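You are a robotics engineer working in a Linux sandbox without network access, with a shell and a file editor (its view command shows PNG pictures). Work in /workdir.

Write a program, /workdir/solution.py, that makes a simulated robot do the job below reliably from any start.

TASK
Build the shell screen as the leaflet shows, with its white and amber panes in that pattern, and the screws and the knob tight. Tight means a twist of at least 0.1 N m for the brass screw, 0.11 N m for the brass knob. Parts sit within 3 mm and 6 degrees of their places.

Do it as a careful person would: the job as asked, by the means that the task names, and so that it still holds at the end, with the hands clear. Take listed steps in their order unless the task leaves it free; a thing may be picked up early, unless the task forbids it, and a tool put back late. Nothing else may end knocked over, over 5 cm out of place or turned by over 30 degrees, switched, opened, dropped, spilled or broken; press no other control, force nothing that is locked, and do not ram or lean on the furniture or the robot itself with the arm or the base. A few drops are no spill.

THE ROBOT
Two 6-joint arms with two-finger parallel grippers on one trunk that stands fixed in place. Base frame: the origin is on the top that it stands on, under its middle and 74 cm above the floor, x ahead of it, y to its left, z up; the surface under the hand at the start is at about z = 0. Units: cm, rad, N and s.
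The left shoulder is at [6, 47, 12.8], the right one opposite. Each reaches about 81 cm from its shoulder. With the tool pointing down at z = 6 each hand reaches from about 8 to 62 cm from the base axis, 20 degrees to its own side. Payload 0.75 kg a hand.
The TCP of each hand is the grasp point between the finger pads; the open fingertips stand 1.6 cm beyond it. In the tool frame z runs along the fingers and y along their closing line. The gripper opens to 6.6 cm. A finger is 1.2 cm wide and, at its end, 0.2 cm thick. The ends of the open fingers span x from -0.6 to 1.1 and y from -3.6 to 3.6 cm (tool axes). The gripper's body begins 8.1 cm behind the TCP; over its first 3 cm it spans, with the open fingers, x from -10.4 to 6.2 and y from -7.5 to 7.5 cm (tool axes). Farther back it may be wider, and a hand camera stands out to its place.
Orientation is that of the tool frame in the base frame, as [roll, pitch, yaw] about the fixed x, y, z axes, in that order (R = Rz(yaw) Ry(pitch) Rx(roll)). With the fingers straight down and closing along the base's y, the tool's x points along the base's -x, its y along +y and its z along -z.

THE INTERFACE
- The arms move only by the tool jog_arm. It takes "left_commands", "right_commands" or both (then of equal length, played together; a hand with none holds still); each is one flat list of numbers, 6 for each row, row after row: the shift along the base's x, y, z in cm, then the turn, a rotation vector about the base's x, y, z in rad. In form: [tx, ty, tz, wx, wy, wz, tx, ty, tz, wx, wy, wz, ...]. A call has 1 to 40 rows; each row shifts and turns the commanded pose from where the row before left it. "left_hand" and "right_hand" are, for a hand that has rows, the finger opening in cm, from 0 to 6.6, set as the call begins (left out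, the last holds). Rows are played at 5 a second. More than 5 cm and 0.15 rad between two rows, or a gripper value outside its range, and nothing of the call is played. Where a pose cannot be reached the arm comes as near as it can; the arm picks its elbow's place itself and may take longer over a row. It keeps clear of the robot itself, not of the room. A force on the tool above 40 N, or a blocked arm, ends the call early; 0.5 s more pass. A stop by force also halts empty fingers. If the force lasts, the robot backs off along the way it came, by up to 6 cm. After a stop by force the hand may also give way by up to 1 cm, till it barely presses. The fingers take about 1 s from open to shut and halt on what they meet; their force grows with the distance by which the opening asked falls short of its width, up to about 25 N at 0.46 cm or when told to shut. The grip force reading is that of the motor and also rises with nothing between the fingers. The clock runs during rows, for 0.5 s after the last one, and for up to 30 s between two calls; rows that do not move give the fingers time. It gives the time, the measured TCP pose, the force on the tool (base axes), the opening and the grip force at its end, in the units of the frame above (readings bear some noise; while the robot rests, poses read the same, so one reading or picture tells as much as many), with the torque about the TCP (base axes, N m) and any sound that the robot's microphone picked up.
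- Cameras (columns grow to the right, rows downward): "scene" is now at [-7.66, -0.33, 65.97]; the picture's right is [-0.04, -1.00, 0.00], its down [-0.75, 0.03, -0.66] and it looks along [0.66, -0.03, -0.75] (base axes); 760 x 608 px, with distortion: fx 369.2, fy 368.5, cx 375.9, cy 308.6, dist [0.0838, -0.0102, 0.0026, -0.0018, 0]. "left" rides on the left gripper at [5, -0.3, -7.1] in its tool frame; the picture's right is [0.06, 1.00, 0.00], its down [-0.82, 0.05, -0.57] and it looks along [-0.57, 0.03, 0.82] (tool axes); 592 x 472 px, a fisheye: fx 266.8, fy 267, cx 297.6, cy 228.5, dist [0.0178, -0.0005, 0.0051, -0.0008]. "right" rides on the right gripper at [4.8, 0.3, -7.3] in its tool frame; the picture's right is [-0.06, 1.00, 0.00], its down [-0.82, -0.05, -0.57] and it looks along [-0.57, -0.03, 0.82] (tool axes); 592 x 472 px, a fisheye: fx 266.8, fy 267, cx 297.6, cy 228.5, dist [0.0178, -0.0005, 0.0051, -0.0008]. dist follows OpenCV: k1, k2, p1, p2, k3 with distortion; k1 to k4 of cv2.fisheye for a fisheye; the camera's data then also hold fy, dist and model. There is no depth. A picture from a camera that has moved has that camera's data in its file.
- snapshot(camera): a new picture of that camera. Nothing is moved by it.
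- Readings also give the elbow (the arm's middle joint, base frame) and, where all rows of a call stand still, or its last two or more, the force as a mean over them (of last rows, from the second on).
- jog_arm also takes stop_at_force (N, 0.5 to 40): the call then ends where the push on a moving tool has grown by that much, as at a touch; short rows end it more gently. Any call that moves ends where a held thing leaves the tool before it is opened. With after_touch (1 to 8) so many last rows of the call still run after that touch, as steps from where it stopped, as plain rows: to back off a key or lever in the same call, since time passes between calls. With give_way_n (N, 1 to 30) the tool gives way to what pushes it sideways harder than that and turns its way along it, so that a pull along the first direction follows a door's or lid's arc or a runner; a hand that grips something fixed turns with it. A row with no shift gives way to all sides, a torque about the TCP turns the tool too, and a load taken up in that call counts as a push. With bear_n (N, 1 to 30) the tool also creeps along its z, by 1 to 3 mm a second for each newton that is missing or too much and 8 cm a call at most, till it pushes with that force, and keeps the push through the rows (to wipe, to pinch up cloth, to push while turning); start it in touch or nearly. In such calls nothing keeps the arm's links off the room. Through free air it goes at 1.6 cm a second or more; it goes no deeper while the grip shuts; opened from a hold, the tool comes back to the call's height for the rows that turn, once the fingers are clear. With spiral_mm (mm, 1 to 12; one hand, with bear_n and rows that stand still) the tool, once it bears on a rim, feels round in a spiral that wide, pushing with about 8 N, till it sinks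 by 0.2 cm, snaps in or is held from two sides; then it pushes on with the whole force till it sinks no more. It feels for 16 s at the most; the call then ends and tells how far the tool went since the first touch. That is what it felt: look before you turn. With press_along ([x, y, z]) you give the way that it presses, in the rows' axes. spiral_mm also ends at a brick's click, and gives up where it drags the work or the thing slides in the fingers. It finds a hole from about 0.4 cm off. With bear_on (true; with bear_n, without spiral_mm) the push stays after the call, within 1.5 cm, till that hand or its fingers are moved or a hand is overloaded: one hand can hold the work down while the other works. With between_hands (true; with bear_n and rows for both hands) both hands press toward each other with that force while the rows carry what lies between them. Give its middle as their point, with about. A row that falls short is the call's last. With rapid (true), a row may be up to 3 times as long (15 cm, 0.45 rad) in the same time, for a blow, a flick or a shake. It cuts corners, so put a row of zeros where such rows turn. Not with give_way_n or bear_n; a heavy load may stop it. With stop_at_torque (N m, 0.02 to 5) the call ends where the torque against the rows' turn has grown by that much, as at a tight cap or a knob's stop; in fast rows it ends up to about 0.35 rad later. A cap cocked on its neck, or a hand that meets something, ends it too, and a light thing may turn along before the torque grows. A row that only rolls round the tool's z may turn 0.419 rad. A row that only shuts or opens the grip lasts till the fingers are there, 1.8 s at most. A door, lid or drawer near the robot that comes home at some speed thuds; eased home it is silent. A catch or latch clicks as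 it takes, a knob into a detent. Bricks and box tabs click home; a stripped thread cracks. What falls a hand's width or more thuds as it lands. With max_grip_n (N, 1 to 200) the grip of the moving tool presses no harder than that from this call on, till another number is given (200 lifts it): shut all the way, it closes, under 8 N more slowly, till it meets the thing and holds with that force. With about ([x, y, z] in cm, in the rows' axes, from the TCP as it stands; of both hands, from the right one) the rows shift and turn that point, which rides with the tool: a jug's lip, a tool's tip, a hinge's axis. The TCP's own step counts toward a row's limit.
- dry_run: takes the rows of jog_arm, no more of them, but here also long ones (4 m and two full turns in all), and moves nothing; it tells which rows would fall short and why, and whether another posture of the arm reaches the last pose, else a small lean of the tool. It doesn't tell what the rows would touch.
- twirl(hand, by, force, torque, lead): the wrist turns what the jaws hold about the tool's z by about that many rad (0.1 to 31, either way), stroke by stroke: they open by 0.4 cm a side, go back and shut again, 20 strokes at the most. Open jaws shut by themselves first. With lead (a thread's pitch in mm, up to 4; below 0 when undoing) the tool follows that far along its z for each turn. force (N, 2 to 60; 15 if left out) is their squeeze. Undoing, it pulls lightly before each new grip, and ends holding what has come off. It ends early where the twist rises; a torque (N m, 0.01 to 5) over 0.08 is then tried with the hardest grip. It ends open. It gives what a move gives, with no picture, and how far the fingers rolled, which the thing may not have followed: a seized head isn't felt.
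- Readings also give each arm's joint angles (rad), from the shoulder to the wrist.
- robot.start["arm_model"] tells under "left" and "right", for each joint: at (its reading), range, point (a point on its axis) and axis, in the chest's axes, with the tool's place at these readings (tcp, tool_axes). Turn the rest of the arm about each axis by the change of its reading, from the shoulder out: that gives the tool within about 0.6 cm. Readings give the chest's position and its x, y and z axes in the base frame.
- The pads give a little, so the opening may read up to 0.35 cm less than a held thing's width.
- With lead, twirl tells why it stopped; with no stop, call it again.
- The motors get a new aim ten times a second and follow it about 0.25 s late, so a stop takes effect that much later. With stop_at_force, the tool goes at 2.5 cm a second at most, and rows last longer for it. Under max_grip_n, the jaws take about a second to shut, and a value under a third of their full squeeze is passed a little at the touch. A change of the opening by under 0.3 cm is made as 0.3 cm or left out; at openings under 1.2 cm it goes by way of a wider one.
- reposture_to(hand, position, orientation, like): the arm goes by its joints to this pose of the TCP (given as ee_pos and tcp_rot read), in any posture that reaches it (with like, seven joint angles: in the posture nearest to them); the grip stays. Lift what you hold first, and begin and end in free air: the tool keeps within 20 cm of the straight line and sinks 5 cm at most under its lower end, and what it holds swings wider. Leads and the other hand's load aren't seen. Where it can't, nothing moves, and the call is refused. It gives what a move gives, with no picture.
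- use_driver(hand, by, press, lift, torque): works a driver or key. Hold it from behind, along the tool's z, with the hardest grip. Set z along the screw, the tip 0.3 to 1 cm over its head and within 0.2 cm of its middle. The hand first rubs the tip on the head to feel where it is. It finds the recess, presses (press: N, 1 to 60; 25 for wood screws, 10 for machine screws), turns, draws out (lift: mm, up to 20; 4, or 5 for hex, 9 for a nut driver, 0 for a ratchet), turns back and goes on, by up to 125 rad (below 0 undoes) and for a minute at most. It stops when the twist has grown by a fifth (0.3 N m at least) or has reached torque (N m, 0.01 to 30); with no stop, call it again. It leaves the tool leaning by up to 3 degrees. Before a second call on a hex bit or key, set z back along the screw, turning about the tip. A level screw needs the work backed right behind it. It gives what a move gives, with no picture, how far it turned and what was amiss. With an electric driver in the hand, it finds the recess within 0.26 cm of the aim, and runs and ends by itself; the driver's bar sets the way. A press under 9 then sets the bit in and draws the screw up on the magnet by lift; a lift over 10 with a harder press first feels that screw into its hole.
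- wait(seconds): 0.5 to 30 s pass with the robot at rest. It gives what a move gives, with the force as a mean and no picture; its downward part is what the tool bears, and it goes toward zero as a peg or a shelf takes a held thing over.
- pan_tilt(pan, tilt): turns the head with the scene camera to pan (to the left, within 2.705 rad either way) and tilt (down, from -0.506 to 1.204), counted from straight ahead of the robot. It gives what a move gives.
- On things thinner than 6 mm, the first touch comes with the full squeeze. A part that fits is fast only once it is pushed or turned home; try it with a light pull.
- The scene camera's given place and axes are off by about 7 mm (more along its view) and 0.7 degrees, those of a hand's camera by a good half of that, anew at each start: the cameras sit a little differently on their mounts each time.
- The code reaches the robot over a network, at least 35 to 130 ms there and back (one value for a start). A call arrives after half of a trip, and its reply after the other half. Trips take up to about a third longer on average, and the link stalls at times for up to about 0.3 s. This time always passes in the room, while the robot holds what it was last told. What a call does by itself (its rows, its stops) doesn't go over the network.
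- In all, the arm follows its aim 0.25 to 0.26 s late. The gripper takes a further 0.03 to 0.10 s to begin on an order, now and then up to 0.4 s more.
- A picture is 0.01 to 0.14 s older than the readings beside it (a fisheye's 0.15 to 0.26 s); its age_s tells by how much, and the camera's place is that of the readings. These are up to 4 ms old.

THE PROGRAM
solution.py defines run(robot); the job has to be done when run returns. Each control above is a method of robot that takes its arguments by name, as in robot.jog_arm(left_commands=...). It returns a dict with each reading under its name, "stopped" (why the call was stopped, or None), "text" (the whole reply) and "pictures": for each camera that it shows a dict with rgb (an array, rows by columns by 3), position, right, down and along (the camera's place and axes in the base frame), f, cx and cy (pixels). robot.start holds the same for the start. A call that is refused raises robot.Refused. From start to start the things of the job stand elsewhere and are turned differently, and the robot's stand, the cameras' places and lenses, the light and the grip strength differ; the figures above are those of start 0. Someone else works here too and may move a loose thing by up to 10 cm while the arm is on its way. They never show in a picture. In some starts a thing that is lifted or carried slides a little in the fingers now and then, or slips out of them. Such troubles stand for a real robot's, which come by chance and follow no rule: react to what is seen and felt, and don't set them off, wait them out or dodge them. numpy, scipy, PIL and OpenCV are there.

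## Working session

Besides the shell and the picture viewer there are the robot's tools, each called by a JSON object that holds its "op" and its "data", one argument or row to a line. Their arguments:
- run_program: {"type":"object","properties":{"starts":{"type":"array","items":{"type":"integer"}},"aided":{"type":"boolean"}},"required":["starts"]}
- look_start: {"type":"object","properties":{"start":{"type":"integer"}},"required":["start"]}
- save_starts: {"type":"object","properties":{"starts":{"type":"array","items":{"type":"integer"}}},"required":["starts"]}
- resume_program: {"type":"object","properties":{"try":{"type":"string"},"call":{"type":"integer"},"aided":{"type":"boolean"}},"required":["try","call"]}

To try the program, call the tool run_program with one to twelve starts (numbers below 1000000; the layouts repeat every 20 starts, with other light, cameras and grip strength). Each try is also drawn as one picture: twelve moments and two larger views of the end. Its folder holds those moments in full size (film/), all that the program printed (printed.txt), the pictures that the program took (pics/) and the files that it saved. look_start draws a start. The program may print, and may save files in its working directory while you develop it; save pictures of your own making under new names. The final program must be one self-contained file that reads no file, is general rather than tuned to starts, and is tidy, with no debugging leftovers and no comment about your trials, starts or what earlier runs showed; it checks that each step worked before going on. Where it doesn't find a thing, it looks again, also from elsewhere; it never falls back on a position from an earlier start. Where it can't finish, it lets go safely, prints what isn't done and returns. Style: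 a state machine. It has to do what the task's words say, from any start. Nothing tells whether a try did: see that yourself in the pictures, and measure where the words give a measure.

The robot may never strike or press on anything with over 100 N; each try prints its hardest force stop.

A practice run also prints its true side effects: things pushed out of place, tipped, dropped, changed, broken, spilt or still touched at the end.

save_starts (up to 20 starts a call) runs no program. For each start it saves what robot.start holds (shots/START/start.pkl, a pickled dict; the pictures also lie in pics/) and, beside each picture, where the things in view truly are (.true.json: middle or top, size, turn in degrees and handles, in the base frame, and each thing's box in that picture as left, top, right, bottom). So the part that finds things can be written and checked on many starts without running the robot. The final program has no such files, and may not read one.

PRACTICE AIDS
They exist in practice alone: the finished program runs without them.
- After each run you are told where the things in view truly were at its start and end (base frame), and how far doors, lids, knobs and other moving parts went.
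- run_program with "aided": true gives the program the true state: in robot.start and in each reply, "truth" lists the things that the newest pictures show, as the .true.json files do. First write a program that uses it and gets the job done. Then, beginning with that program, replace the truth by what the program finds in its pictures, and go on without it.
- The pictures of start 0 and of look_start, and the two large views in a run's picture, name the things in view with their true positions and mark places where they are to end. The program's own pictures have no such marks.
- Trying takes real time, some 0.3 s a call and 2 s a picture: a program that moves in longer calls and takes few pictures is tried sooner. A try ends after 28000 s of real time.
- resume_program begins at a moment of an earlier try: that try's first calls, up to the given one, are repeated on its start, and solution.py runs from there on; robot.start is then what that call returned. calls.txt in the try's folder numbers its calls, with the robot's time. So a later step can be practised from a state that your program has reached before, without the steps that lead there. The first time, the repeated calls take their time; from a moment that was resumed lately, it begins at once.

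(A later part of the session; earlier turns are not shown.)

View /workdir/tmp/a.png

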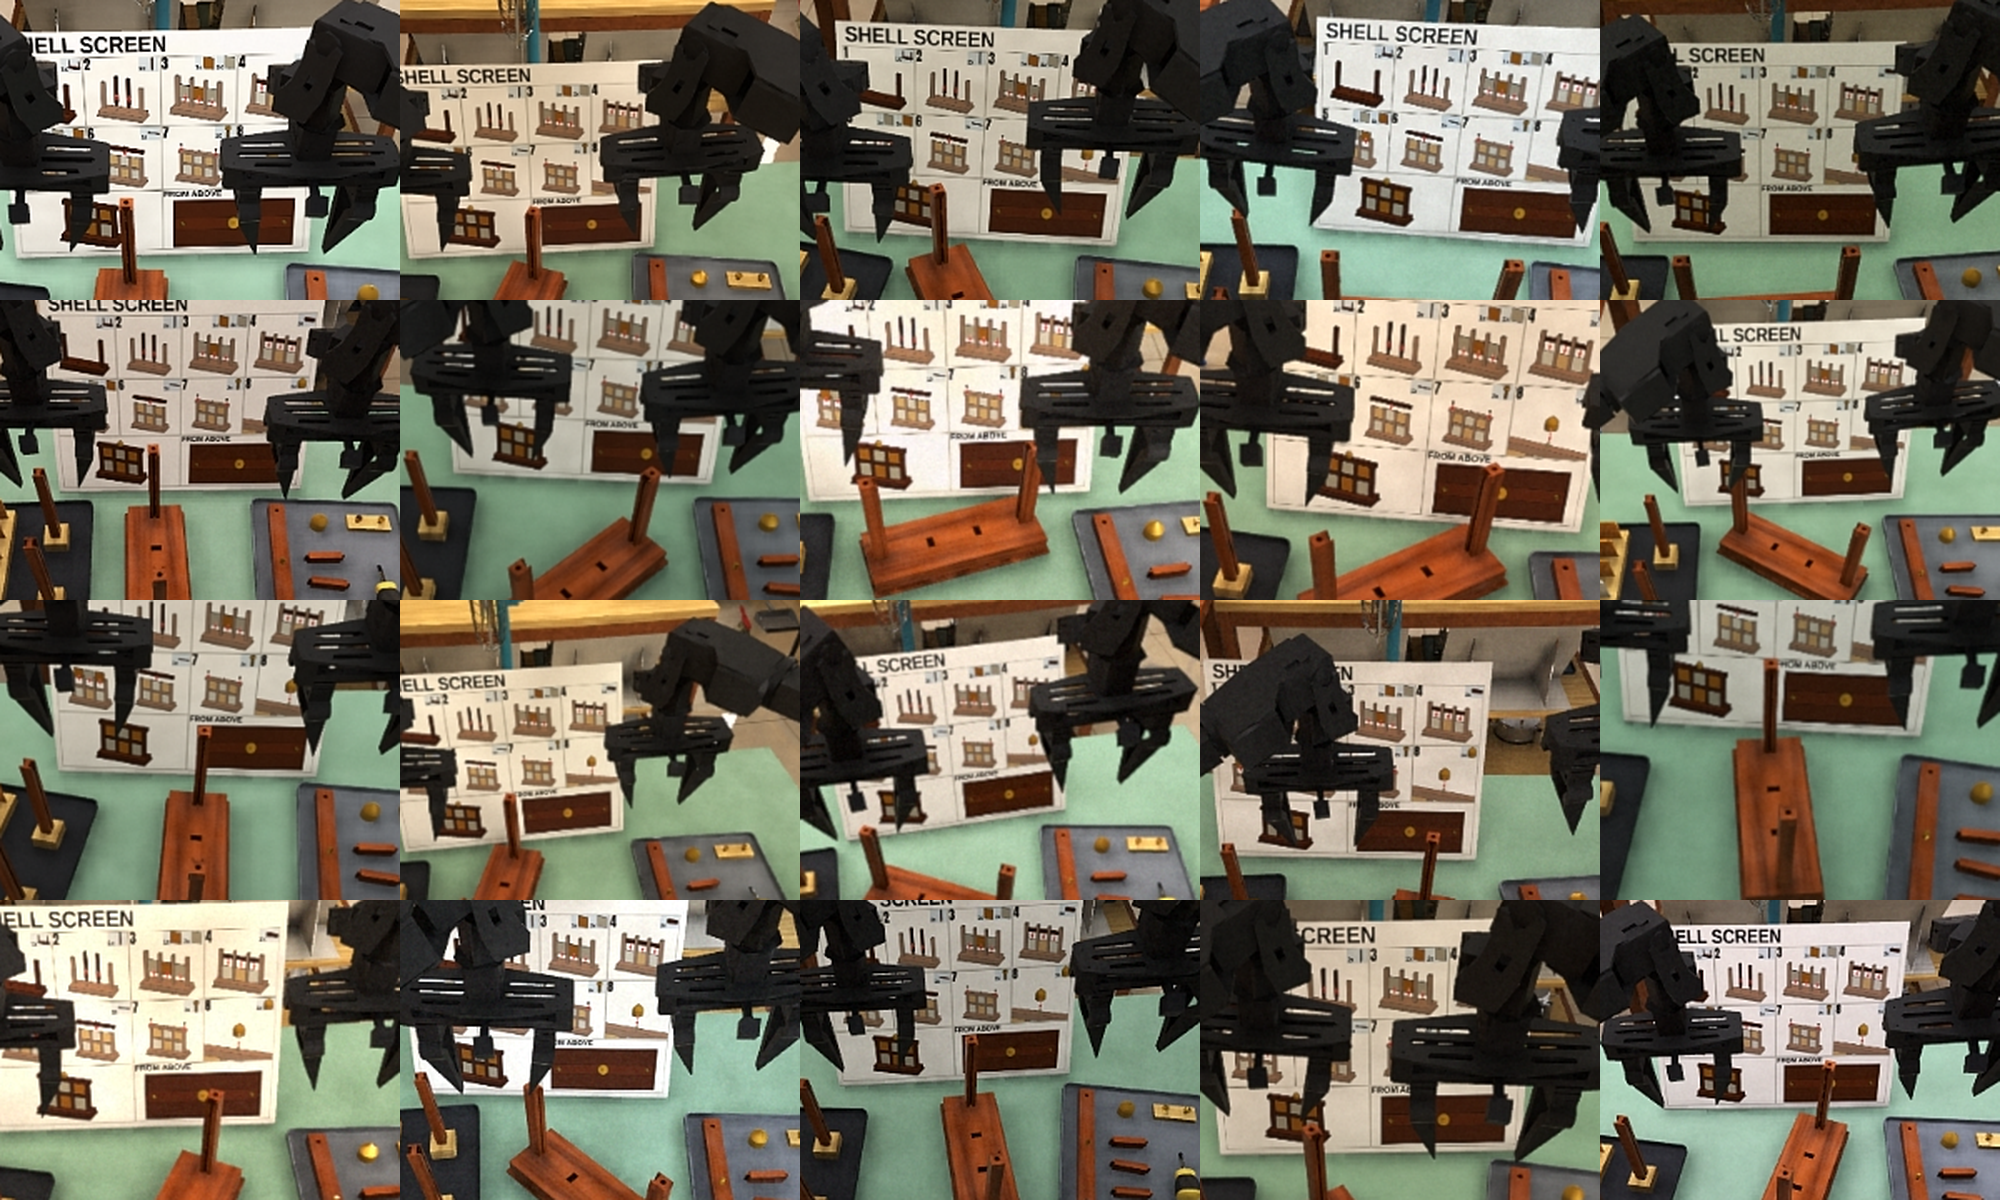

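```bash
cd /workdir
cat > solution.py <<'EOF'
import numpy as np, pickle
from scipy.spatial.transform import Rotation as Ro
def pose(r,h): return np.array(r[h+'_ee_pos']), Ro.from_euler('xyz',r[h+'_tcp_rot']).as_matrix()
def down(yaw,pitch=0):
    # camera looks towards heading yaw; pitch tips the fingers forward
    R0=np.diag([-1.,1,-1])
    return Ro.from_euler('z',yaw,degrees=True).as_matrix()@Ro.from_euler('y',-pitch,degrees=True).as_matrix()@R0
LOG=[]
def run(robot):
    st={'r':robot.start}
    cmd={h:pose(robot.start,h) for h in('left','right')}
    def go(h,p,R,hand=None):
        p0,R0=cmd[h]; p=np.array(p,float)
        d=p-p0; w=Ro.from_matrix(R@R0.T).as_rotvec()
        n=int(max(1,np.ceil(np.linalg.norm(d)/3),np.ceil(np.linalg.norm(w)/0.14)))
        rows=list(np.r_[d,w]/n)*n+[0]*12
        kw={h+'_commands':[float(x) for x in rows]}
        if hand is not None: kw[h+'_hand']=hand
        r=robot.jog_arm(**kw); cmd[h]=(p,R); st['r']=r
        q,Q=pose(r,h)
        print(h,'cmd',p,'err',np.round(q-p,2),np.round(np.degrees(Ro.from_matrix(Q@R.T).as_rotvec()),1),r['stopped'],list(r['pictures']),r[h+'_ft_force'],r[h+'_joint angles'])
        return r
    def snap(c,name):
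        r=robot.snapshot(camera=c)
        LOG.append((name,c,r))
        return r
    def look(h,tgt,yaw,pitch,dist,name,hand=None):
        R=down(yaw,pitch)
        p=np.array(tgt)+R@np.array([5,0,-7.1])*(dist/8.68-1)
        r=go(h,p,R,hand); snap(h,name)
        return r
    r=go('left',[30,25,28],down(0)); print(r['text']); print(r.keys())
    go('right',[30,-28,23],down(0))
    r=snap('scene','scene'); print(r['text']); print(r.keys())
    look('right',[30.3,-28.1,1.2],0,0,14,'bar')
    look('right',[30.3,-28.1,1.2],-45,0,14,'bar2')
    look('right',[41.5,-37.5,1.4],0,0,14,'screws')
    look('right',[41.5,-37.5,1.4],0,30,14,'screws2')
    look('right',[42,-29.6,1.8],0,25,14,'knob')
    look('right',[28,-36.6,1.8],0,0,16,'driver')
    look('right',[24,-20.5,1.8],0,0,14,'railend')
    look('right',[34,-21.7,1.8],60,10,15,'railmid')
    go('right',[30,-22,23],down(60))
    look('right',[34.3,2.7,3],86,10,22,'frame_side')
    look('right',[34.3,2.7,3],86,10,14,'frame_side2')
    go('right',[34,-10,23],down(86))
    look('right',[24,3.4,16.8],86,10,13,'post_top')
    go('right',[30,-28,23],down(0))
    look('left',[26.2,21.9,16],0,0,13,'post')
    look('left',[26.2,21.9,16],-90,0,13,'post2')
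    go('left',[26,35,25],down(-45))
    look('left',[24.2,33.4,6],0,10,14,'pane')
    go('left',[26,35,25],down(0))
    pickle.dump(LOG,open('log.pkl','wb'))
EOF
```

```text
(no output)
```

{"op": "run_program", "data": {
  "starts": [0],
  "aided": true
}}

```text
start 0: the program ran to its end; ended at 49 s after 36 calls; force stops 0; side effects: none; picture: runs/002_start0/film.png
truly, at the start (base frame, cm): screen frame middle [34.3, 2.7, 8.4], turned -4.0 degrees; white pane middle [24.2, 33.4, 3.4], turned -100.0 degrees; amber pane middle [36.1, 31.3, 3.4], turned -100.0 degrees; white pane middle [28.2, 32.7, 3.4], turned -100.0 degrees; amber pane middle [40.0, 30.6, 3.4], turned -100.0 degrees; white pane middle [32.1, 32.0, 3.4], turned -100.0 degrees; amber pane middle [43.9, 29.9, 3.4], turned -100.0 degrees; grooved post middle [26.2, 21.9, 8.3], turned -100.0 degrees; grooved post middle [38.0, 19.8, 8.3], turned -100.0 degrees; cross bar middle [35.1, -28.7, 1.2], turned -94.0 degrees; cross bar middle [30.3, -28.1, 1.2], turned -103.0 degrees; cross bar middle [25.6, -27.4, 1.2], turned -96.0 degrees; top rail middle [34.0, -21.7, 1.9], turned -8.0 degrees; brass screw middle [41.7, -35.8, 1.4], turned -98.0 degrees; brass screw middle [41.3, -39.3, 1.4], turned -98.0 degrees; brass knob middle [42.0, -29.6, 1.8], turned -98.0 degrees
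truly, at the end (base frame, cm): screen frame middle [34.3, 2.7, 8.4], turned -4.0 degrees; white pane middle [24.2, 33.4, 3.4], turned -100.0 degrees; amber pane middle [36.1, 31.3, 3.4], turned -100.0 degrees; white pane middle [28.2, 32.7, 3.4], turned -100.0 degrees; amber pane middle [40.0, 30.6, 3.4], turned -100.0 degrees; white pane middle [32.1, 32.0, 3.4], turned -100.0 degrees; amber pane middle [43.9, 29.9, 3.4], turned -100.0 degrees; grooved post middle [26.2, 21.9, 8.3], turned -100.0 degrees; grooved post middle [38.0, 19.8, 8.3], turned -100.0 degrees; cross bar middle [35.1, -28.7, 1.2], turned -94.0 degrees; cross bar middle [30.3, -28.1, 1.2], turned -103.0 degrees; cross bar middle [25.6, -27.4, 1.2], turned -96.0 degrees; top rail middle [34.0, -21.7, 1.9], turned -8.0 degrees; brass screw middle [41.7, -35.8, 1.4], turned -98.0 degrees; brass screw middle [41.3, -39.3, 1.4], turned -98.0 degrees; brass knob middle [42.0, -29.6, 1.8], turned -98.0 degrees
5]
right cmd [ 36.67024473 -37.5          3.63634926] err [-0.1  -0.38  0.03] [-0.1  0.9  0.2] None [] [8.4, 2.1, -2.5] [0.412, -0.113, 0.0, 2.515, -0.637, 0.332, 0.972]
right cmd [ 37.38353409 -29.6          4.44878018] err [-0.58 -0.63  0.61] [ 0.7 -0.3  0.2] None [] [-6.4, -5.5, 0.0] [0.639, -0.024, 0.0, 2.316, -0.499, 0.536, 1.028]
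right cmd [ 23.78341014 -36.6          7.7875576 ] err [-0.06 -0.37  0.35] [ 0.2  0.1 -0.1] None [] [7.8, 4.9, -1.8] [0.511, -0.386, 0.0, 2.47, 0.005, 1.058, 0.511]
right cmd [ 20.93548387 -20.5          6.1516129 ] err [-0.51 -0.69  0.34] [ 0.2 -0.3 -0.1] None [] [-2.1, -6.5, 0.8] [1.063, -0.051, 0.0, 2.206, -0.002, 0.979, 1.065]
right cmd [ 31.75853306 -25.58233462   6.25887224] err [-0.4  -0.33  0.3 ] [0.6 1.1 0.3] None [] [-6.6, -3.7, 0.6] [0.641, -0.028, 0.0, 2.19, 0.12, 0.834, -0.487]
right cmd [ 30. -22.  23.] err [-0.09 -0.3   0.34] [ 0.5  0.7 -0. ] None [] [-6.0, -7.3, -5.8] [0.792, -0.051, 0.0, 1.614, 0.016, 1.581, -0.255]
right cmd [33.64092628 -6.72519337 12.39749657] err [-0.11 -0.67  0.29] [-0.4  1.3 -0.3] None [] [-7.2, -10.2, -0.9] [0.918, 0.368, 0.0, 1.414, 0.115, 1.237, -0.607]
right cmd [34.03676635 -1.06441657  6.75335448] err [-0.25 -0.79  0.27] [-0.4  1.4  0.2] None [] [-7.4, -11.1, -0.3] [0.981, 0.579, 0.0, 1.258, 0.112, 1.175, -0.559]
right cmd [ 34. -10.  23.] err [-0.02  0.18 -1.53] [-1.8  2.6 -0.1] None [] [-0.4, -0.2, -6.0] [0.918, 0.428, 0.0, 1.018, 0.017, 1.752, -0.578]
right cmd [23.78624636  0.34318053 19.84783672] err [ 0.33 -0.33 -0.16] [-0.9  1.2  0.3] None [] [2.6, 4.5, 3.9] [1.175, 0.417, 0.0, 1.101, 0.07, 1.482, -0.332]
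right cmd [ 30. -28.  23.] err [ 0.25  0.12 -0.03] [0.1 0.4 0.4] None [] [8.0, 7.7, 2.8] [0.665, -0.164, 0.0, 1.749, 0.005, 1.562, 0.656]
left cmd [23.71152074 21.9        19.53364055] err [ 0.37 -0.14  0.15] [0.4 0.3 0.1] None [] [6.9, -7.4, 4.0] [0.949, -0.148, 0.0, 1.843, 0.0, 1.456, 0.951]
left cmd [26.2        24.38847926 19.53364055] err [-0.02 -0.07  0.07] [0.2 1.7 0. ] None [] [3.7, -5.2, 0.0] [0.831, -0.161, 0.0, 1.859, 0.019, 1.468, -0.742]
left cmd [26. 35. 25.] err [ 0.13 -0.18  0.37] [-0.8  1.  -0.2] None [] [4.8, -3.8, 3.3] [0.527, -0.4, 0.0, 1.883, 0.021, 1.665, -0.26]
left cmd [20.42639111 33.4         9.75335448] err [0.1  0.18 0.81] [-0.6 -0.3 -0.1] None [] [2.1, -3.4, 3.8] [0.88, -0.552, 0.0, 2.506, -0.15, 1.068, 0.942]
left cmd [26. 35. 25.] err [0.04 0.35 0.49] [-0.6 -0.4 -0.1] None [] [-6.3, 2.4, -6.6] [0.522, -0.424, 0.0, 1.899, 0.005, 1.656, 0.52]
```

```bash
cd /workdir; ls -R runs/002_start0 | head -80; cat runs/002_start0/printed.txt | head -60; cat runs/002_start0/calls.txt | head -10
```

```text
runs/002_start0:
calls.txt
film
film.png
log.pkl
pics
printed.txt
solution.py

runs/002_start0/film:
00_0s.png
01_4s.png
02_11s.png
03_11s.png
04_17s.png
05_23s.png
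06_29s.png
07_37s.png
08_42s.png
09_42s.png
10_49s.png
11_49s.png

runs/002_start0/pics:
000_left.json
000_left.png
000_right.json
000_right.png
000_scene.json
000_scene.png
003_scene.json
003_scene.png
005_right.json
005_right.png
007_right.json
007_right.png
010_right.json
010_right.png
012_right.json
012_right.png
014_right.json
014_right.png
017_right.json
017_right.png
019_right.json
019_right.png
022_right.json
022_right.png
025_right.json
025_right.png
028_right.json
028_right.png
031_right.json
031_right.png
035_left.json
035_left.png
038_left.json
038_left.png
041_left.json
041_left.png
left cmd [30. 25. 28.] err [ 0.22 -0.35 -0.1 ] [0.1 0.1 0. ] None [] [7.2, -6.9, 4.7] [0.745, -0.086, 0.0, 1.499, 0.0, 1.73, 0.744]
time_s: 2.2
left_ee_pos: [30.22, 24.65, 27.9]
left_tcp_rot: [3.14, -0.002, -3.141]
left_ft_force: [7.2, -6.9, 4.7]
left_mean force: [7.51, -7.49, 4.93]
left_torque: [-0.14, -0.25, -0.03]
left_gripper_width: 6.59
left_grip_force: 0.0
left_joint angles: [0.745, -0.086, 0.0, 1.499, 0.0, 1.73, 0.744]
left_elbow: [8.49, 44.68, 43.2]
right_ee_pos: [32.49, -14.03, 23.26]
right_tcp_rot: [-3.133, -0.009, -3.14]
right_ft_force: [-2.3, -3.1, -2.8]
right_mean force: [-2.63, -3.06, -2.4]
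right_torque: [0.1, -0.16, -0.03]
right_gripper_width: 6.59
right_grip_force: 0.1
right_joint angles: [0.894, 0.23, 0.0, 1.255, 0.002, 1.669, 0.89]
right_elbow: [13.9, -37.2, 40.71]
left joints allow a turn about the tool's z of: [3.665, -2.269]
chest position: [0.0, -0.01, 12.78]
chest axes: [[1.0, 0.0, 0.0], [0.0, 1.0, 0.0], [0.0, 0.0, 1.0]]
head pan, tilt: [-0.038, 0.85]
dict_keys(['stopped', 'text', 'time_s', 'left_ee_pos', 'left_tcp_rot', 'left_ft_force', 'left_mean force', 'left_torque', 'left_gripper_width', 'left_grip_force', 'left_joint angles', 'left_elbow', 'right_ee_pos', 'right_tcp_rot', 'right_ft_force', 'right_mean force', 'right_torque', 'right_gripper_width', 'right_grip_force', 'right_joint angles', 'right_elbow', "left joints allow a turn about the tool's z of", 'chest position', 'chest axes', 'head pan, tilt', 'truth', 'pictures'])
right cmd [ 30. -28.  23.] err [ 0.12  0.04 -0.09] [-0.3  0.9 -0.2] None [] [7.6, 6.7, 4.1] [0.665, -0.161, 0.0, 1.747, 0.007, 1.573, 0.667]
taken
dict_keys(['stopped', 'text', 'taken', 'truth', 'pictures'])
right cmd [ 27.23548387 -28.1          5.5516129 ] err [ 0.15 -0.32  0.84] [ 0.9 -0.5 -0. ] None [] [0.5, 0.2, 4.4] [0.71, -0.091, 0.0, 2.258, 0.007, 0.96, 0.707]
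right cmd [ 28.13305986 -25.93305986   5.5516129 ] err [-0.28 -0.49  0.47] [-0.1 -0.7  0.1] None [] [-4.5, -5.4, 0.7] [0.761, -0.026, 0.0, 2.199, -0.01, 0.963, 1.552]
right cmd [ 38.43548387 -37.5          5.7516129 ] err [-0.39 -0.29  0.62] [ 0.7 -0.2 -0. ] None [] [-8.7, -2.0, -0.7] [0.272, 0.065, 0.0, 2.072, 0.014, 1.0, 0.265]
right cmd [ 36.67024473 -37.5          3.63634926] err [-0.1  -0.38  0.03] [-0.1  0.9  0.2] None [] [8.4, 2.1, -2.5] [0.412, -0.113, 0.0, 2.515, -0.637, 0.332, 0.972]
right cmd [ 37.38353409 -29.6          4.44878018] err [-0.58 -0.63  0.61] [ 0.7 -0.3  0.2] None [] [-6.4, -5.5, 0.0] [0.639, -0.024, 0.0, 2.316, -0.499, 0.536, 1.028]
right cmd [ 23.78341014 -36.6          7.7875576 ] err [-0.06 -0.37  0.35] [ 0.2  0.1 -0.1] None [] [7.8, 4.9, -1.8] [0.511, -0.386, 0.0, 2.47, 0.005, 1.058, 0.511]
right cmd [ 20.93548387 -20.5          6.1516129 ] err [-0.51 -0.69  0.34] [ 0.2 -0.3 -0.1] None [] [-2.1, -6.5, 0.8] [1.063, -0.051, 0.0, 2.206, -0.002, 0.979, 1.065]
right cmd [ 31.75853306 -25.58233462   6.25887224] err [-0.4  -0.33  0.3 ] [0.6 1.1 0.3] None [] [-6.6, -3.7, 0.6] [0.641, -0.028, 0.0, 2.19, 0.12, 0.834, -0.487]
right cmd [ 30. -22.  23.] err [-0.09 -0.3   0.34] [ 0.5  0.7 -0. ] None [] [-6.0, -7.3, -5.8] [0.792, -0.051, 0.0, 1.614, 0.016, 1.581, -0.255]
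right cmd [33.64092628 -6.72519337 12.39749657] err [-0.11 -0.67  0.29] [-0.4  1.3 -0.3] None [] [-7.2, -10.2, -0.9] [0.918, 0.368, 0.0, 1.414, 0.115, 1.237, -0.607]
right cmd [34.03676635 -1.06441657  6.75335448] err [-0.25 -0.79  0.27] [-0.4  1.4  0.2] None [] [-7.4, -11.1, -0.3] [0.981, 0.579, 0.0, 1.258, 0.112, 1.175, -0.559]
right cmd [ 34. -10.  23.] err [-0.02  0.18 -1.53] [-1.8  2.6 -0.1] None [] [-0.4, -0.2, -6.0] [0.918, 0.428, 0.0, 1.018, 0.017, 1.752, -0.578]
right cmd [23.78624636  0.34318053 19.84783672] err [ 0.33 -0.33 -0.16] [-0.9  1.2  0.3] None [] [2.6, 4.5, 3.9] [1.175, 0.417, 0.0, 1.101, 0.07, 1.482, -0.332]
right cmd [ 30. -28.  23.] err [ 0.25  0.12 -0.03] [0.1 0.4 0.4] None [] [8.0, 7.7, 2.8] [0.665, -0.164, 0.0, 1.749, 0.005, 1.562, 0.656]
left cmd [23.71152074 21.9        19.53364055] err [ 0.37 -0.14  0.15] [0.4 0.3 0.1] None [] [6.9, -7.4, 4.0] [0.949, -0.148, 0.0, 1.843, 0.0, 1.456, 0.951]
left cmd [26.2        24.38847926 19.53364055] err [-0.02 -0.07  0.07] [0.2 1.7 0. ] None [] [3.7, -5.2, 0.0] [0.831, -0.161, 0.0, 1.859, 0.019, 1.468, -0.742]
left cmd [26. 35. 25.] err [ 0.13 -0.18  0.37] [-0.8  1.  -0.2] None [] [4.8, -3.8, 3.3] [0.527, -0.4, 0.0, 1.883, 0.021, 1.665, -0.26]
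left cmd [20.42639111 33.4         9.75335448] err [0.1  0.18 0.81] [-0.6 -0.3 -0.1] None [] [2.1, -3.4, 3.8] [0.88, -0.552, 0.0, 2.506, -0.15, 1.068, 0.942]
left cmd [26. 35. 25.] err [0.04 0.35 0.49] [-0.6 -0.4 -0.1] None [] [-6.3, 2.4, -6.6] [0.522, -0.424, 0.0, 1.899, 0.005, 1.656, 0.52]
1 2.2 s jog_arm
2 4.2 s jog_arm
3 4.4 s snapshot
4 6.6 s jog_arm
5 6.7 s snapshot
6 9.0 s jog_arm
7 9.1 s snapshot
8 11.3 s jog_arm
9 11.5 s snapshot
10 13.3 s jog_arm
```

View /workdir/runs/002_start0/film.png

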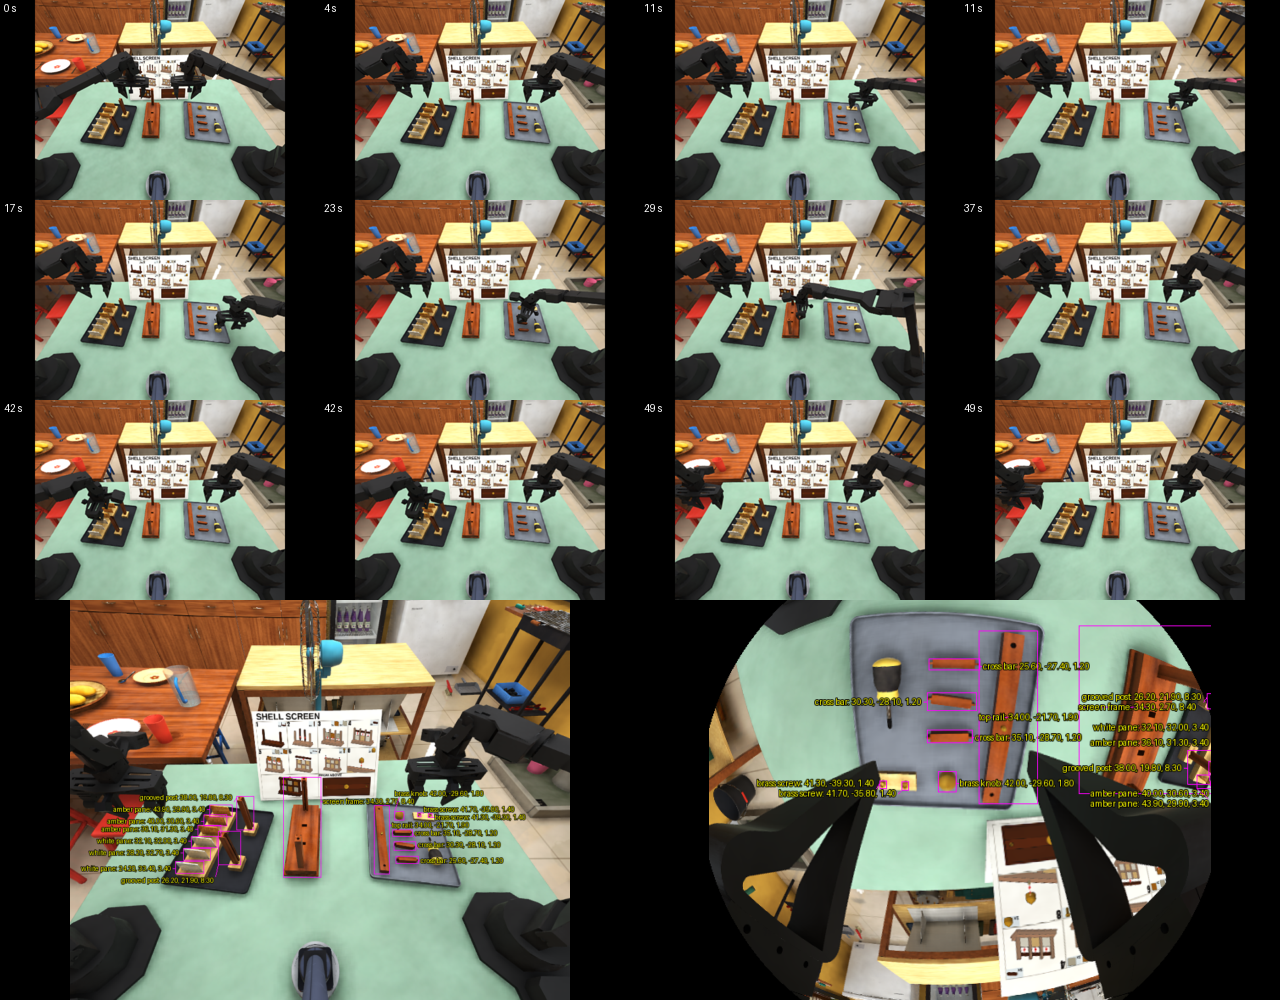

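```bash
cd /workdir; cat > tmp/mont.py <<'EOF'
import sys
from PIL import Image, ImageDraw
def mont(files,out='tmp/a.png',cols=3,crop=None,scale=1.0,rot=True):
    ims=[]
    for f in files:
        a=Image.open(f).convert('RGB') if isinstance(f,str) else Image.fromarray(f)
        if crop: a=a.crop(crop)
        if rot and not (isinstance(f,str) and 'scene' in f): a=a.rotate(180)
        if scale!=1: a=a.resize((int(a.width*scale),int(a.height*scale)),Image.LANCZOS)
        if isinstance(f,str): ImageDraw.Draw(a).text((2,2),f.split('/')[-1],fill=(255,255,0))
        ims.append(a)
    w=max(i.width for i in ims);h=max(i.height for i in ims)
    W=Image.new('RGB',(w*min(cols,len(ims)),h*((len(ims)+cols-1)//cols)))
    for i,a in enumerate(ims): W.paste(a,((i%cols)*w,(i//cols)*h))
    W.save(out)
if __name__=='__main__':
    import argparse
    p=argparse.ArgumentParser();p.add_argument('f',nargs='+');p.add_argument('-c',type=int,default=3);p.add_argument('-s',type=float,default=1);p.add_argument('--crop');p.add_argument('-o',default='tmp/a.png');p.add_argument('--norot',action='store_true')
    a=p.parse_args()
    mont(a.f,a.o,a.c,tuple(map(int,a.crop.split(','))) if a.crop else None,a.s,not a.norot)
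EOF
P=runs/002_start0/pics; python3 tmp/mont.py $P/005_right.png $P/007_right.png $P/010_right.png $P/012_right.png $P/014_right.png $P/017_right.png --crop 150,110,450,350 -s 2.1
python3 tmp/mont.py $P/019_right.png $P/022_right.png $P/025_right.png $P/028_right.png $P/031_right.png $P/035_left.png $P/038_left.png $P/041_left.png $P/003_scene.png -o tmp/b.png --crop 0,0,592,472
```

```text
(no output)
```

View /workdir/tmp/a.png

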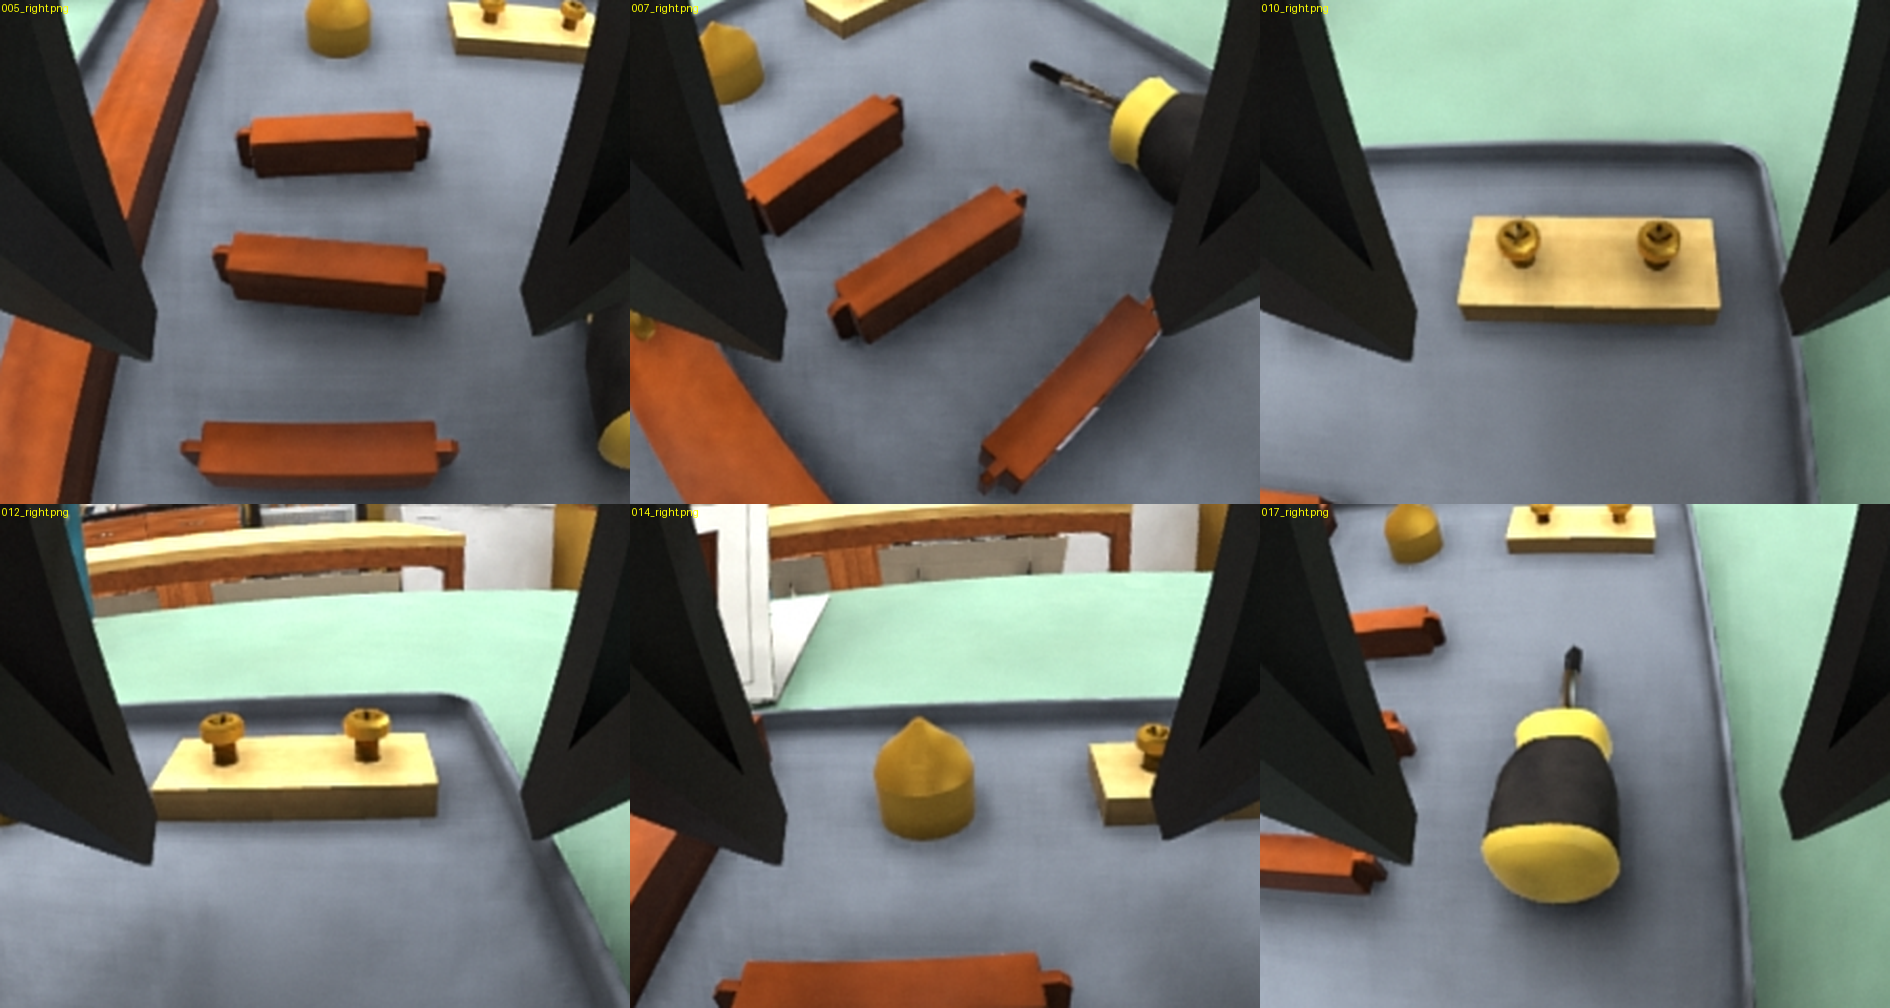

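View /workdir/tmp/b.png

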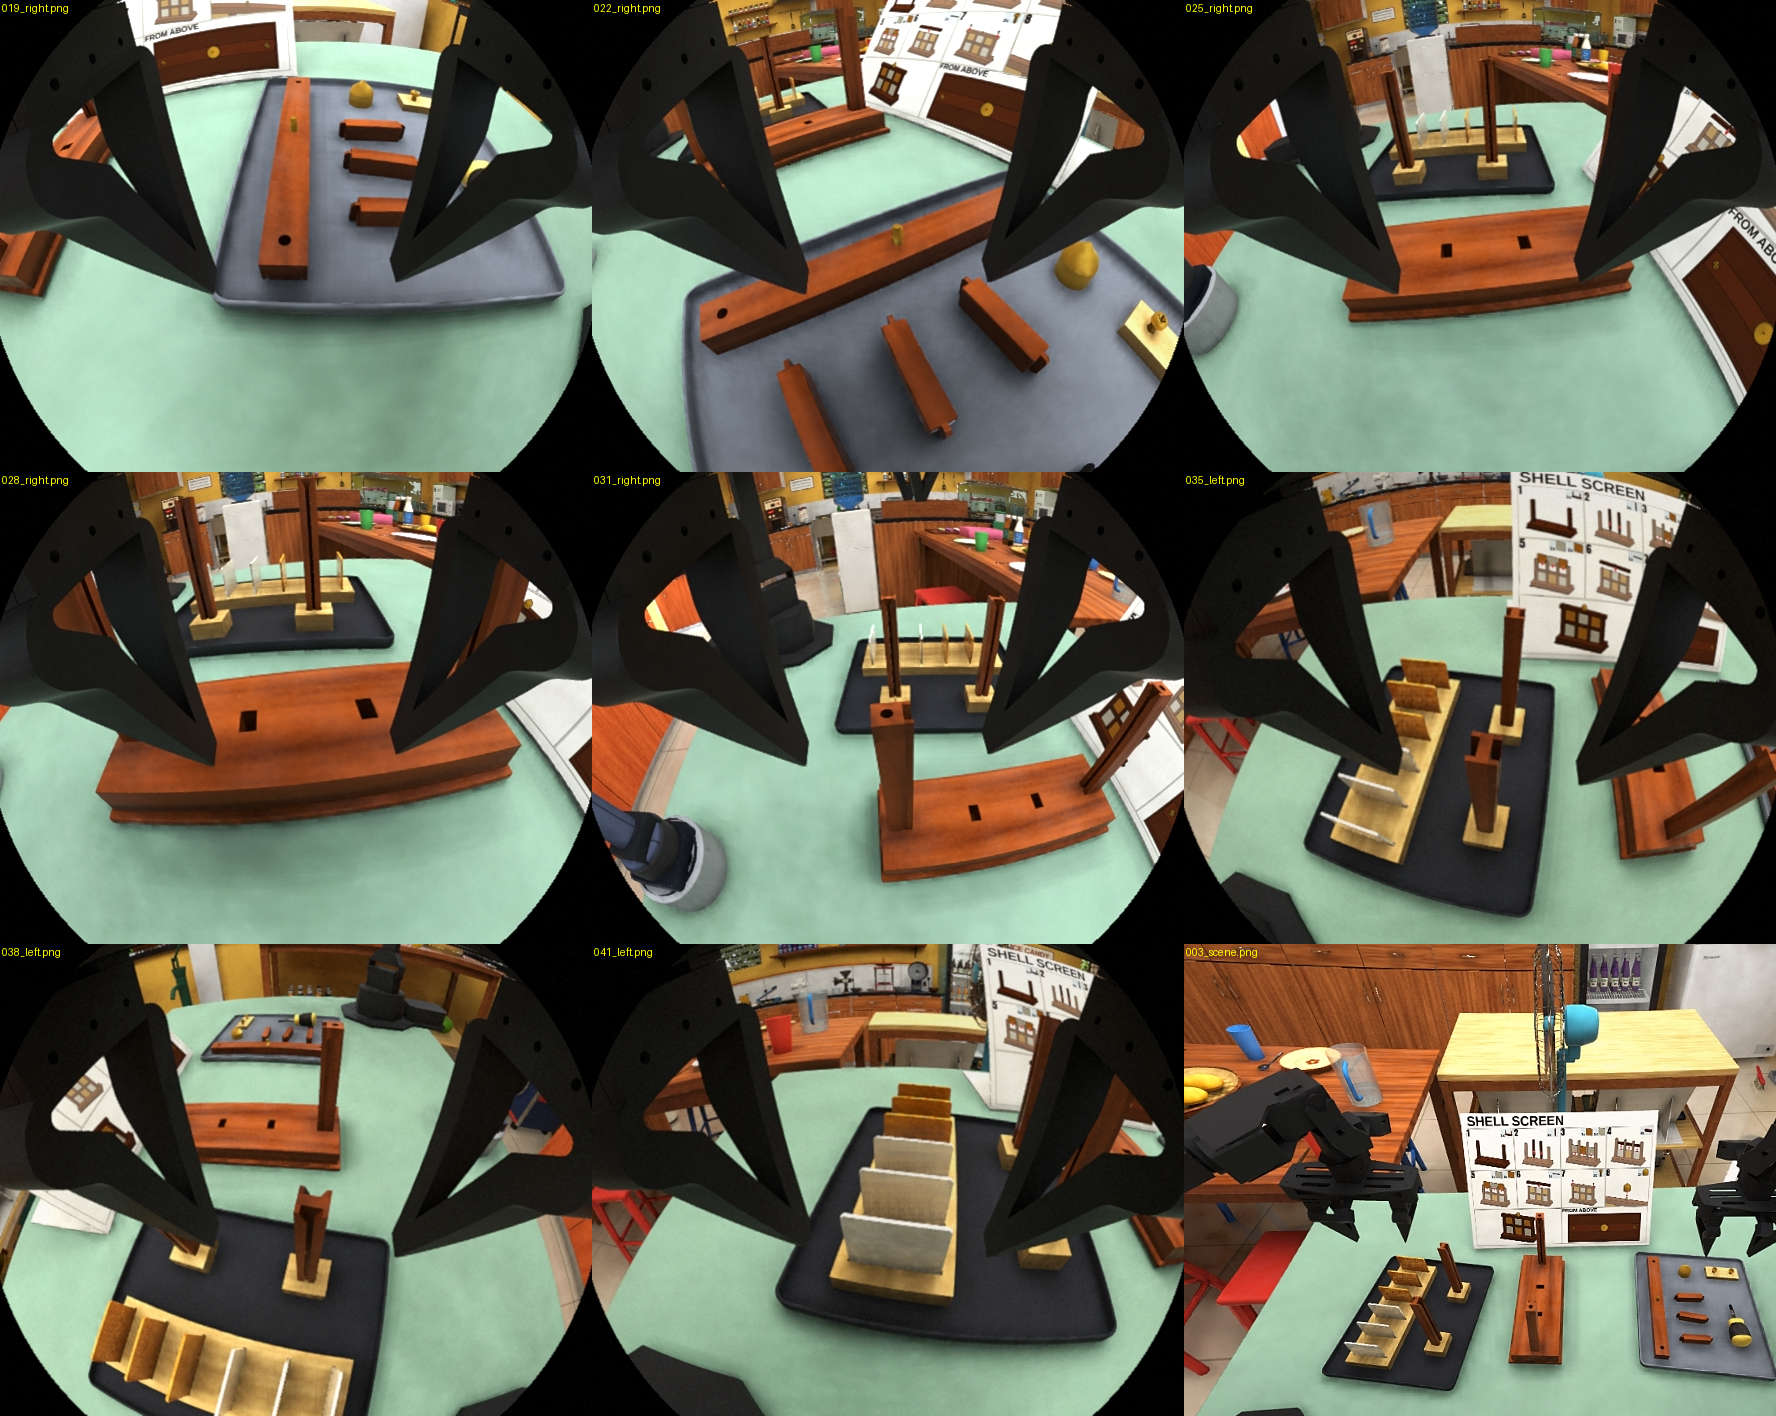

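```bash
cd /workdir; cat > tmp/z.py <<'EOF'
import sys
from PIL import Image
# usage: z.py file:cx,cy,half ...   (coordinates in the rotated picture)
ims=[]
for a in sys.argv[1:]:
    f,c=a.split(':'); x,y,h=map(int,c.split(','))
    im=Image.open(f).convert('RGB')
    if 'scene' not in f: im=im.rotate(180)
    im=im.point(lambda v:int(255*(v/255)**0.7))
    ims.append(im.crop((x-h,y-h,x+h,y+h)).resize((480,480),Image.BICUBIC))
n=min(4,len(ims))
W=Image.new('RGB',(480*n,480*((len(ims)+3)//4)))
for i,a in enumerate(ims): W.paste(a,((i%4)*480,(i//4)*480))
W.save('tmp/a.png')
EOF
P=runs/002_start0/pics; python3 tmp/z.py $P/031_right.png:302,250,35 $P/035_left.png:300,280,35 $P/038_left.png:314,265,35 $P/019_right.png:284,255,35 $P/028_right.png:250,250,30 $P/028_right.png:130,320,50 $P/022_right.png:345,415,35 $P/012_right.png:255,240,25
```

```text
(no output)
```

View /workdir/tmp/a.png

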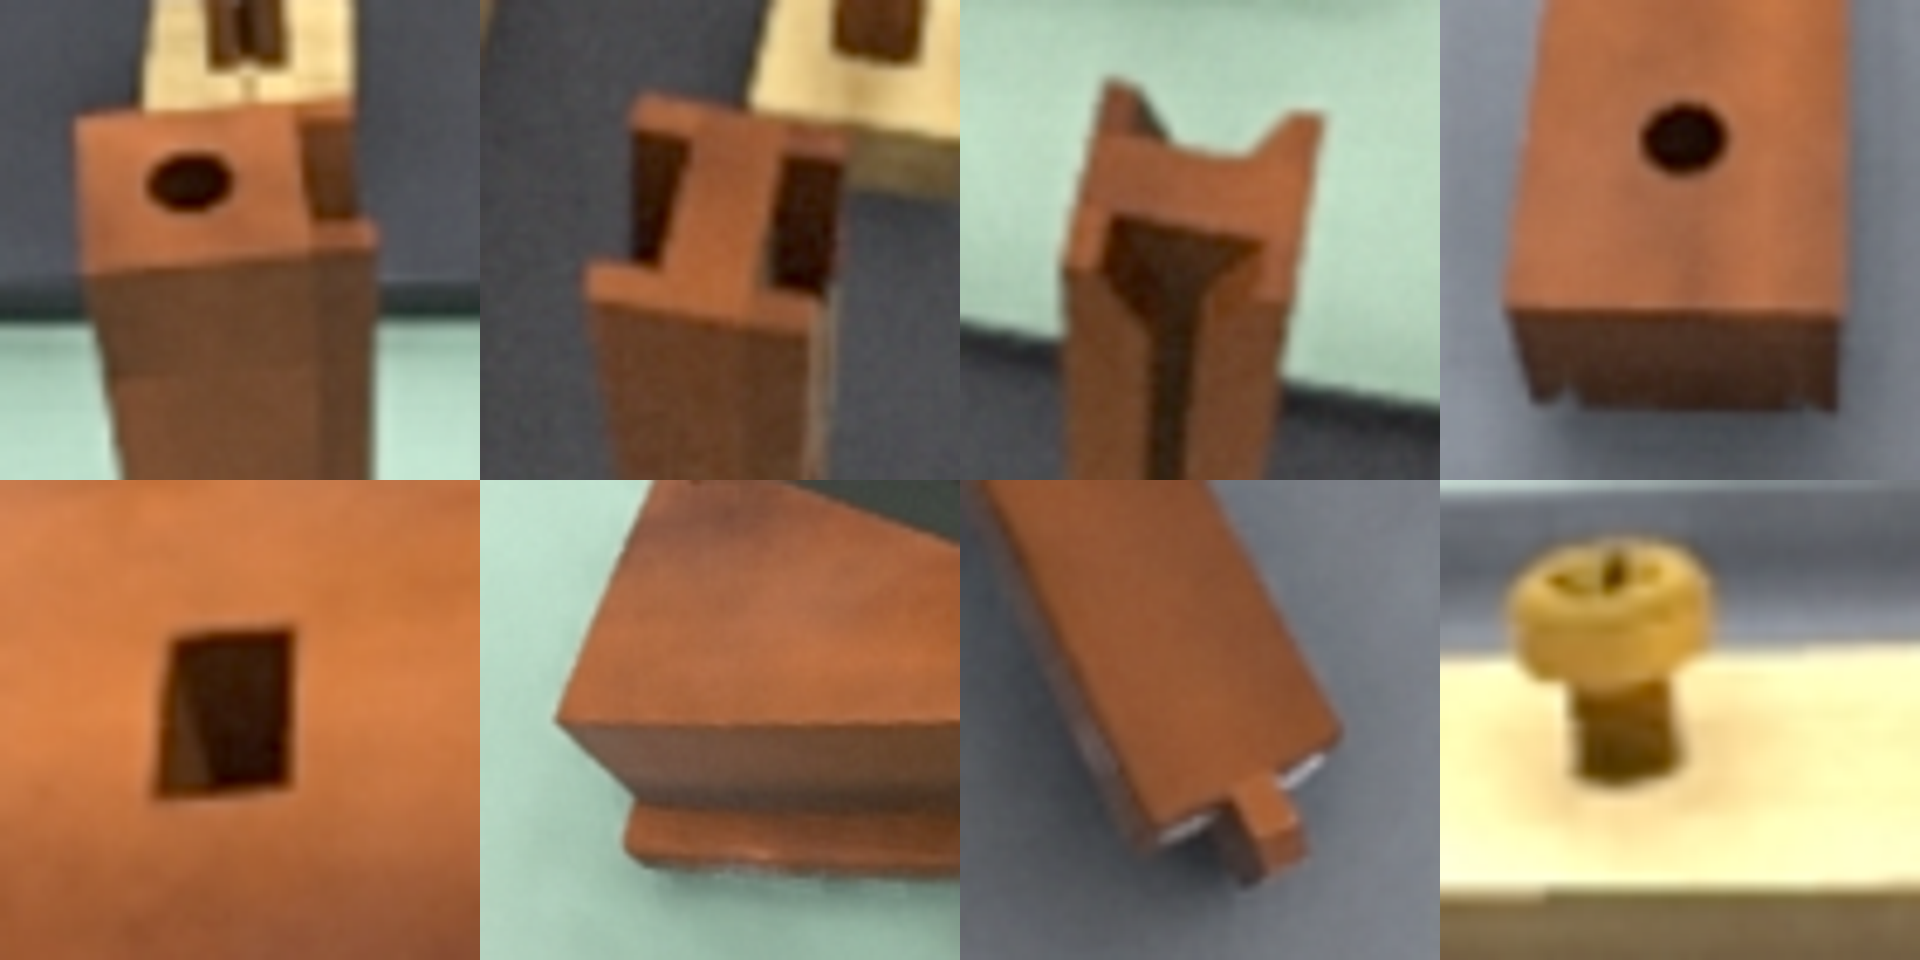

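```bash
cd /workdir; cat > tmp/head.py <<'EOF'
import numpy as np, pickle
from scipy.spatial.transform import Rotation as Ro
def pose(r,h): return np.array(r[h+'_ee_pos']), Ro.from_euler('xyz',r[h+'_tcp_rot']).as_matrix()
def down(yaw,pitch=0,roll=0):
    R0=np.diag([-1.,1,-1])
    return Ro.from_euler('z',yaw,degrees=True).as_matrix()@Ro.from_euler('y',-pitch,degrees=True).as_matrix()@Ro.from_euler('x',roll,degrees=True).as_matrix()@R0
LOG=[]
class X:
    def __init__(s,robot):
        s.robot=robot; s.r=robot.start; s.cmd={h:pose(robot.start,h) for h in('left','right')}
    def go(s,h,p,R=None,hand=None,step=3,fix=0,**kw):
        p0,R0=s.cmd[h]; p=np.array(p,float)
        if R is None: R=R0
        d=p-p0; w=Ro.from_matrix(R@R0.T).as_rotvec()
        n=int(max(1,np.ceil(np.linalg.norm(d)/step),np.ceil(np.linalg.norm(w)/0.14)))
        rows=list(np.r_[d,w]/n)*n+[0]*(12 if hand is None else 36)
        kw[h+'_commands']=[float(x) for x in rows]
        if hand is not None: kw[h+'_hand']=hand
        r=s.robot.jog_arm(**kw); s.cmd[h]=(p,R); s.r=r
        q,Q=pose(r,h)
        print(h,'cmd',np.round(p,2),'err',np.round(q-p,2),np.round(np.degrees(Ro.from_matrix(Q@R.T).as_rotvec()),1),r['stopped'],r[h+'_ft_force'],r[h+'_gripper_width'],r[h+'_grip_force'])
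        return r
    def snap(s,c,name):
        r=s.robot.snapshot(camera=c)
        LOG.append((name,c,r,s.r))
        return r
    def look(s,h,tgt,yaw,pitch,dist,name,hand=None):
        R=down(yaw,pitch)
        p=np.array(tgt)+R@np.array([5,0,-7.1])*(dist/8.68-1)
        r=s.go(h,p,R,hand); s.snap(h,name)
        return r
    def save(s): pickle.dump(LOG,open('log.pkl','wb'))
EOF
cat tmp/head.py > solution.py; cat >> solution.py <<'EOF'
def run(robot):
    x=X(robot)
    x.go('left',[16,14,22],down(0))
    for w in (6.6,4,2.5,1.6,0.8,0):
        x.go('left',[16,14,22],down(0),hand=w); x.snap('left',f'open{w}')
    x.go('left',[32,14,30],down(0),hand=6.6)
    x.go('right',[32,-14,30],down(60,20))
    x.look('right',[32,14,36],90,55,27,'grip_side')
    x.go('left',[32,14,30],down(0),hand=0);x.snap('right','grip_side_shut')
    x.go('left',[32,14,30],down(-90),hand=1.6);x.snap('right','grip_front')
    x.go('left',[26.2,21.9,22],down(-100),hand=4)
    x.snap('left','post_pre')
    x.go('left',[26.2,21.9,15],down(-100),step=1)
    x.snap('left','post_at')
    x.go('left',[26.2,21.9,15],down(-100),hand=0)
    x.snap('left','post_grip')
    x.go('left',[26.2,21.9,22],down(-100),step=1)
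    x.snap('left','post_lift')
    x.go('left',[26.2,21.9,38],down(-100))
    x.go('left',[28,8,38],down(-90))
    x.look('right',[28,8,24.5],90,55,13,'tenon_a')
    x.go('left',[28,8,38],down(-45));x.snap('right','tenon_b')
    x.go('left',[28,8,38],down(0));x.snap('right','tenon_c')
    x.go('left',[28,8,42],down(-30));x.snap('right','tenon_d')
    x.save()
EOF
```

```text
(no output)
```

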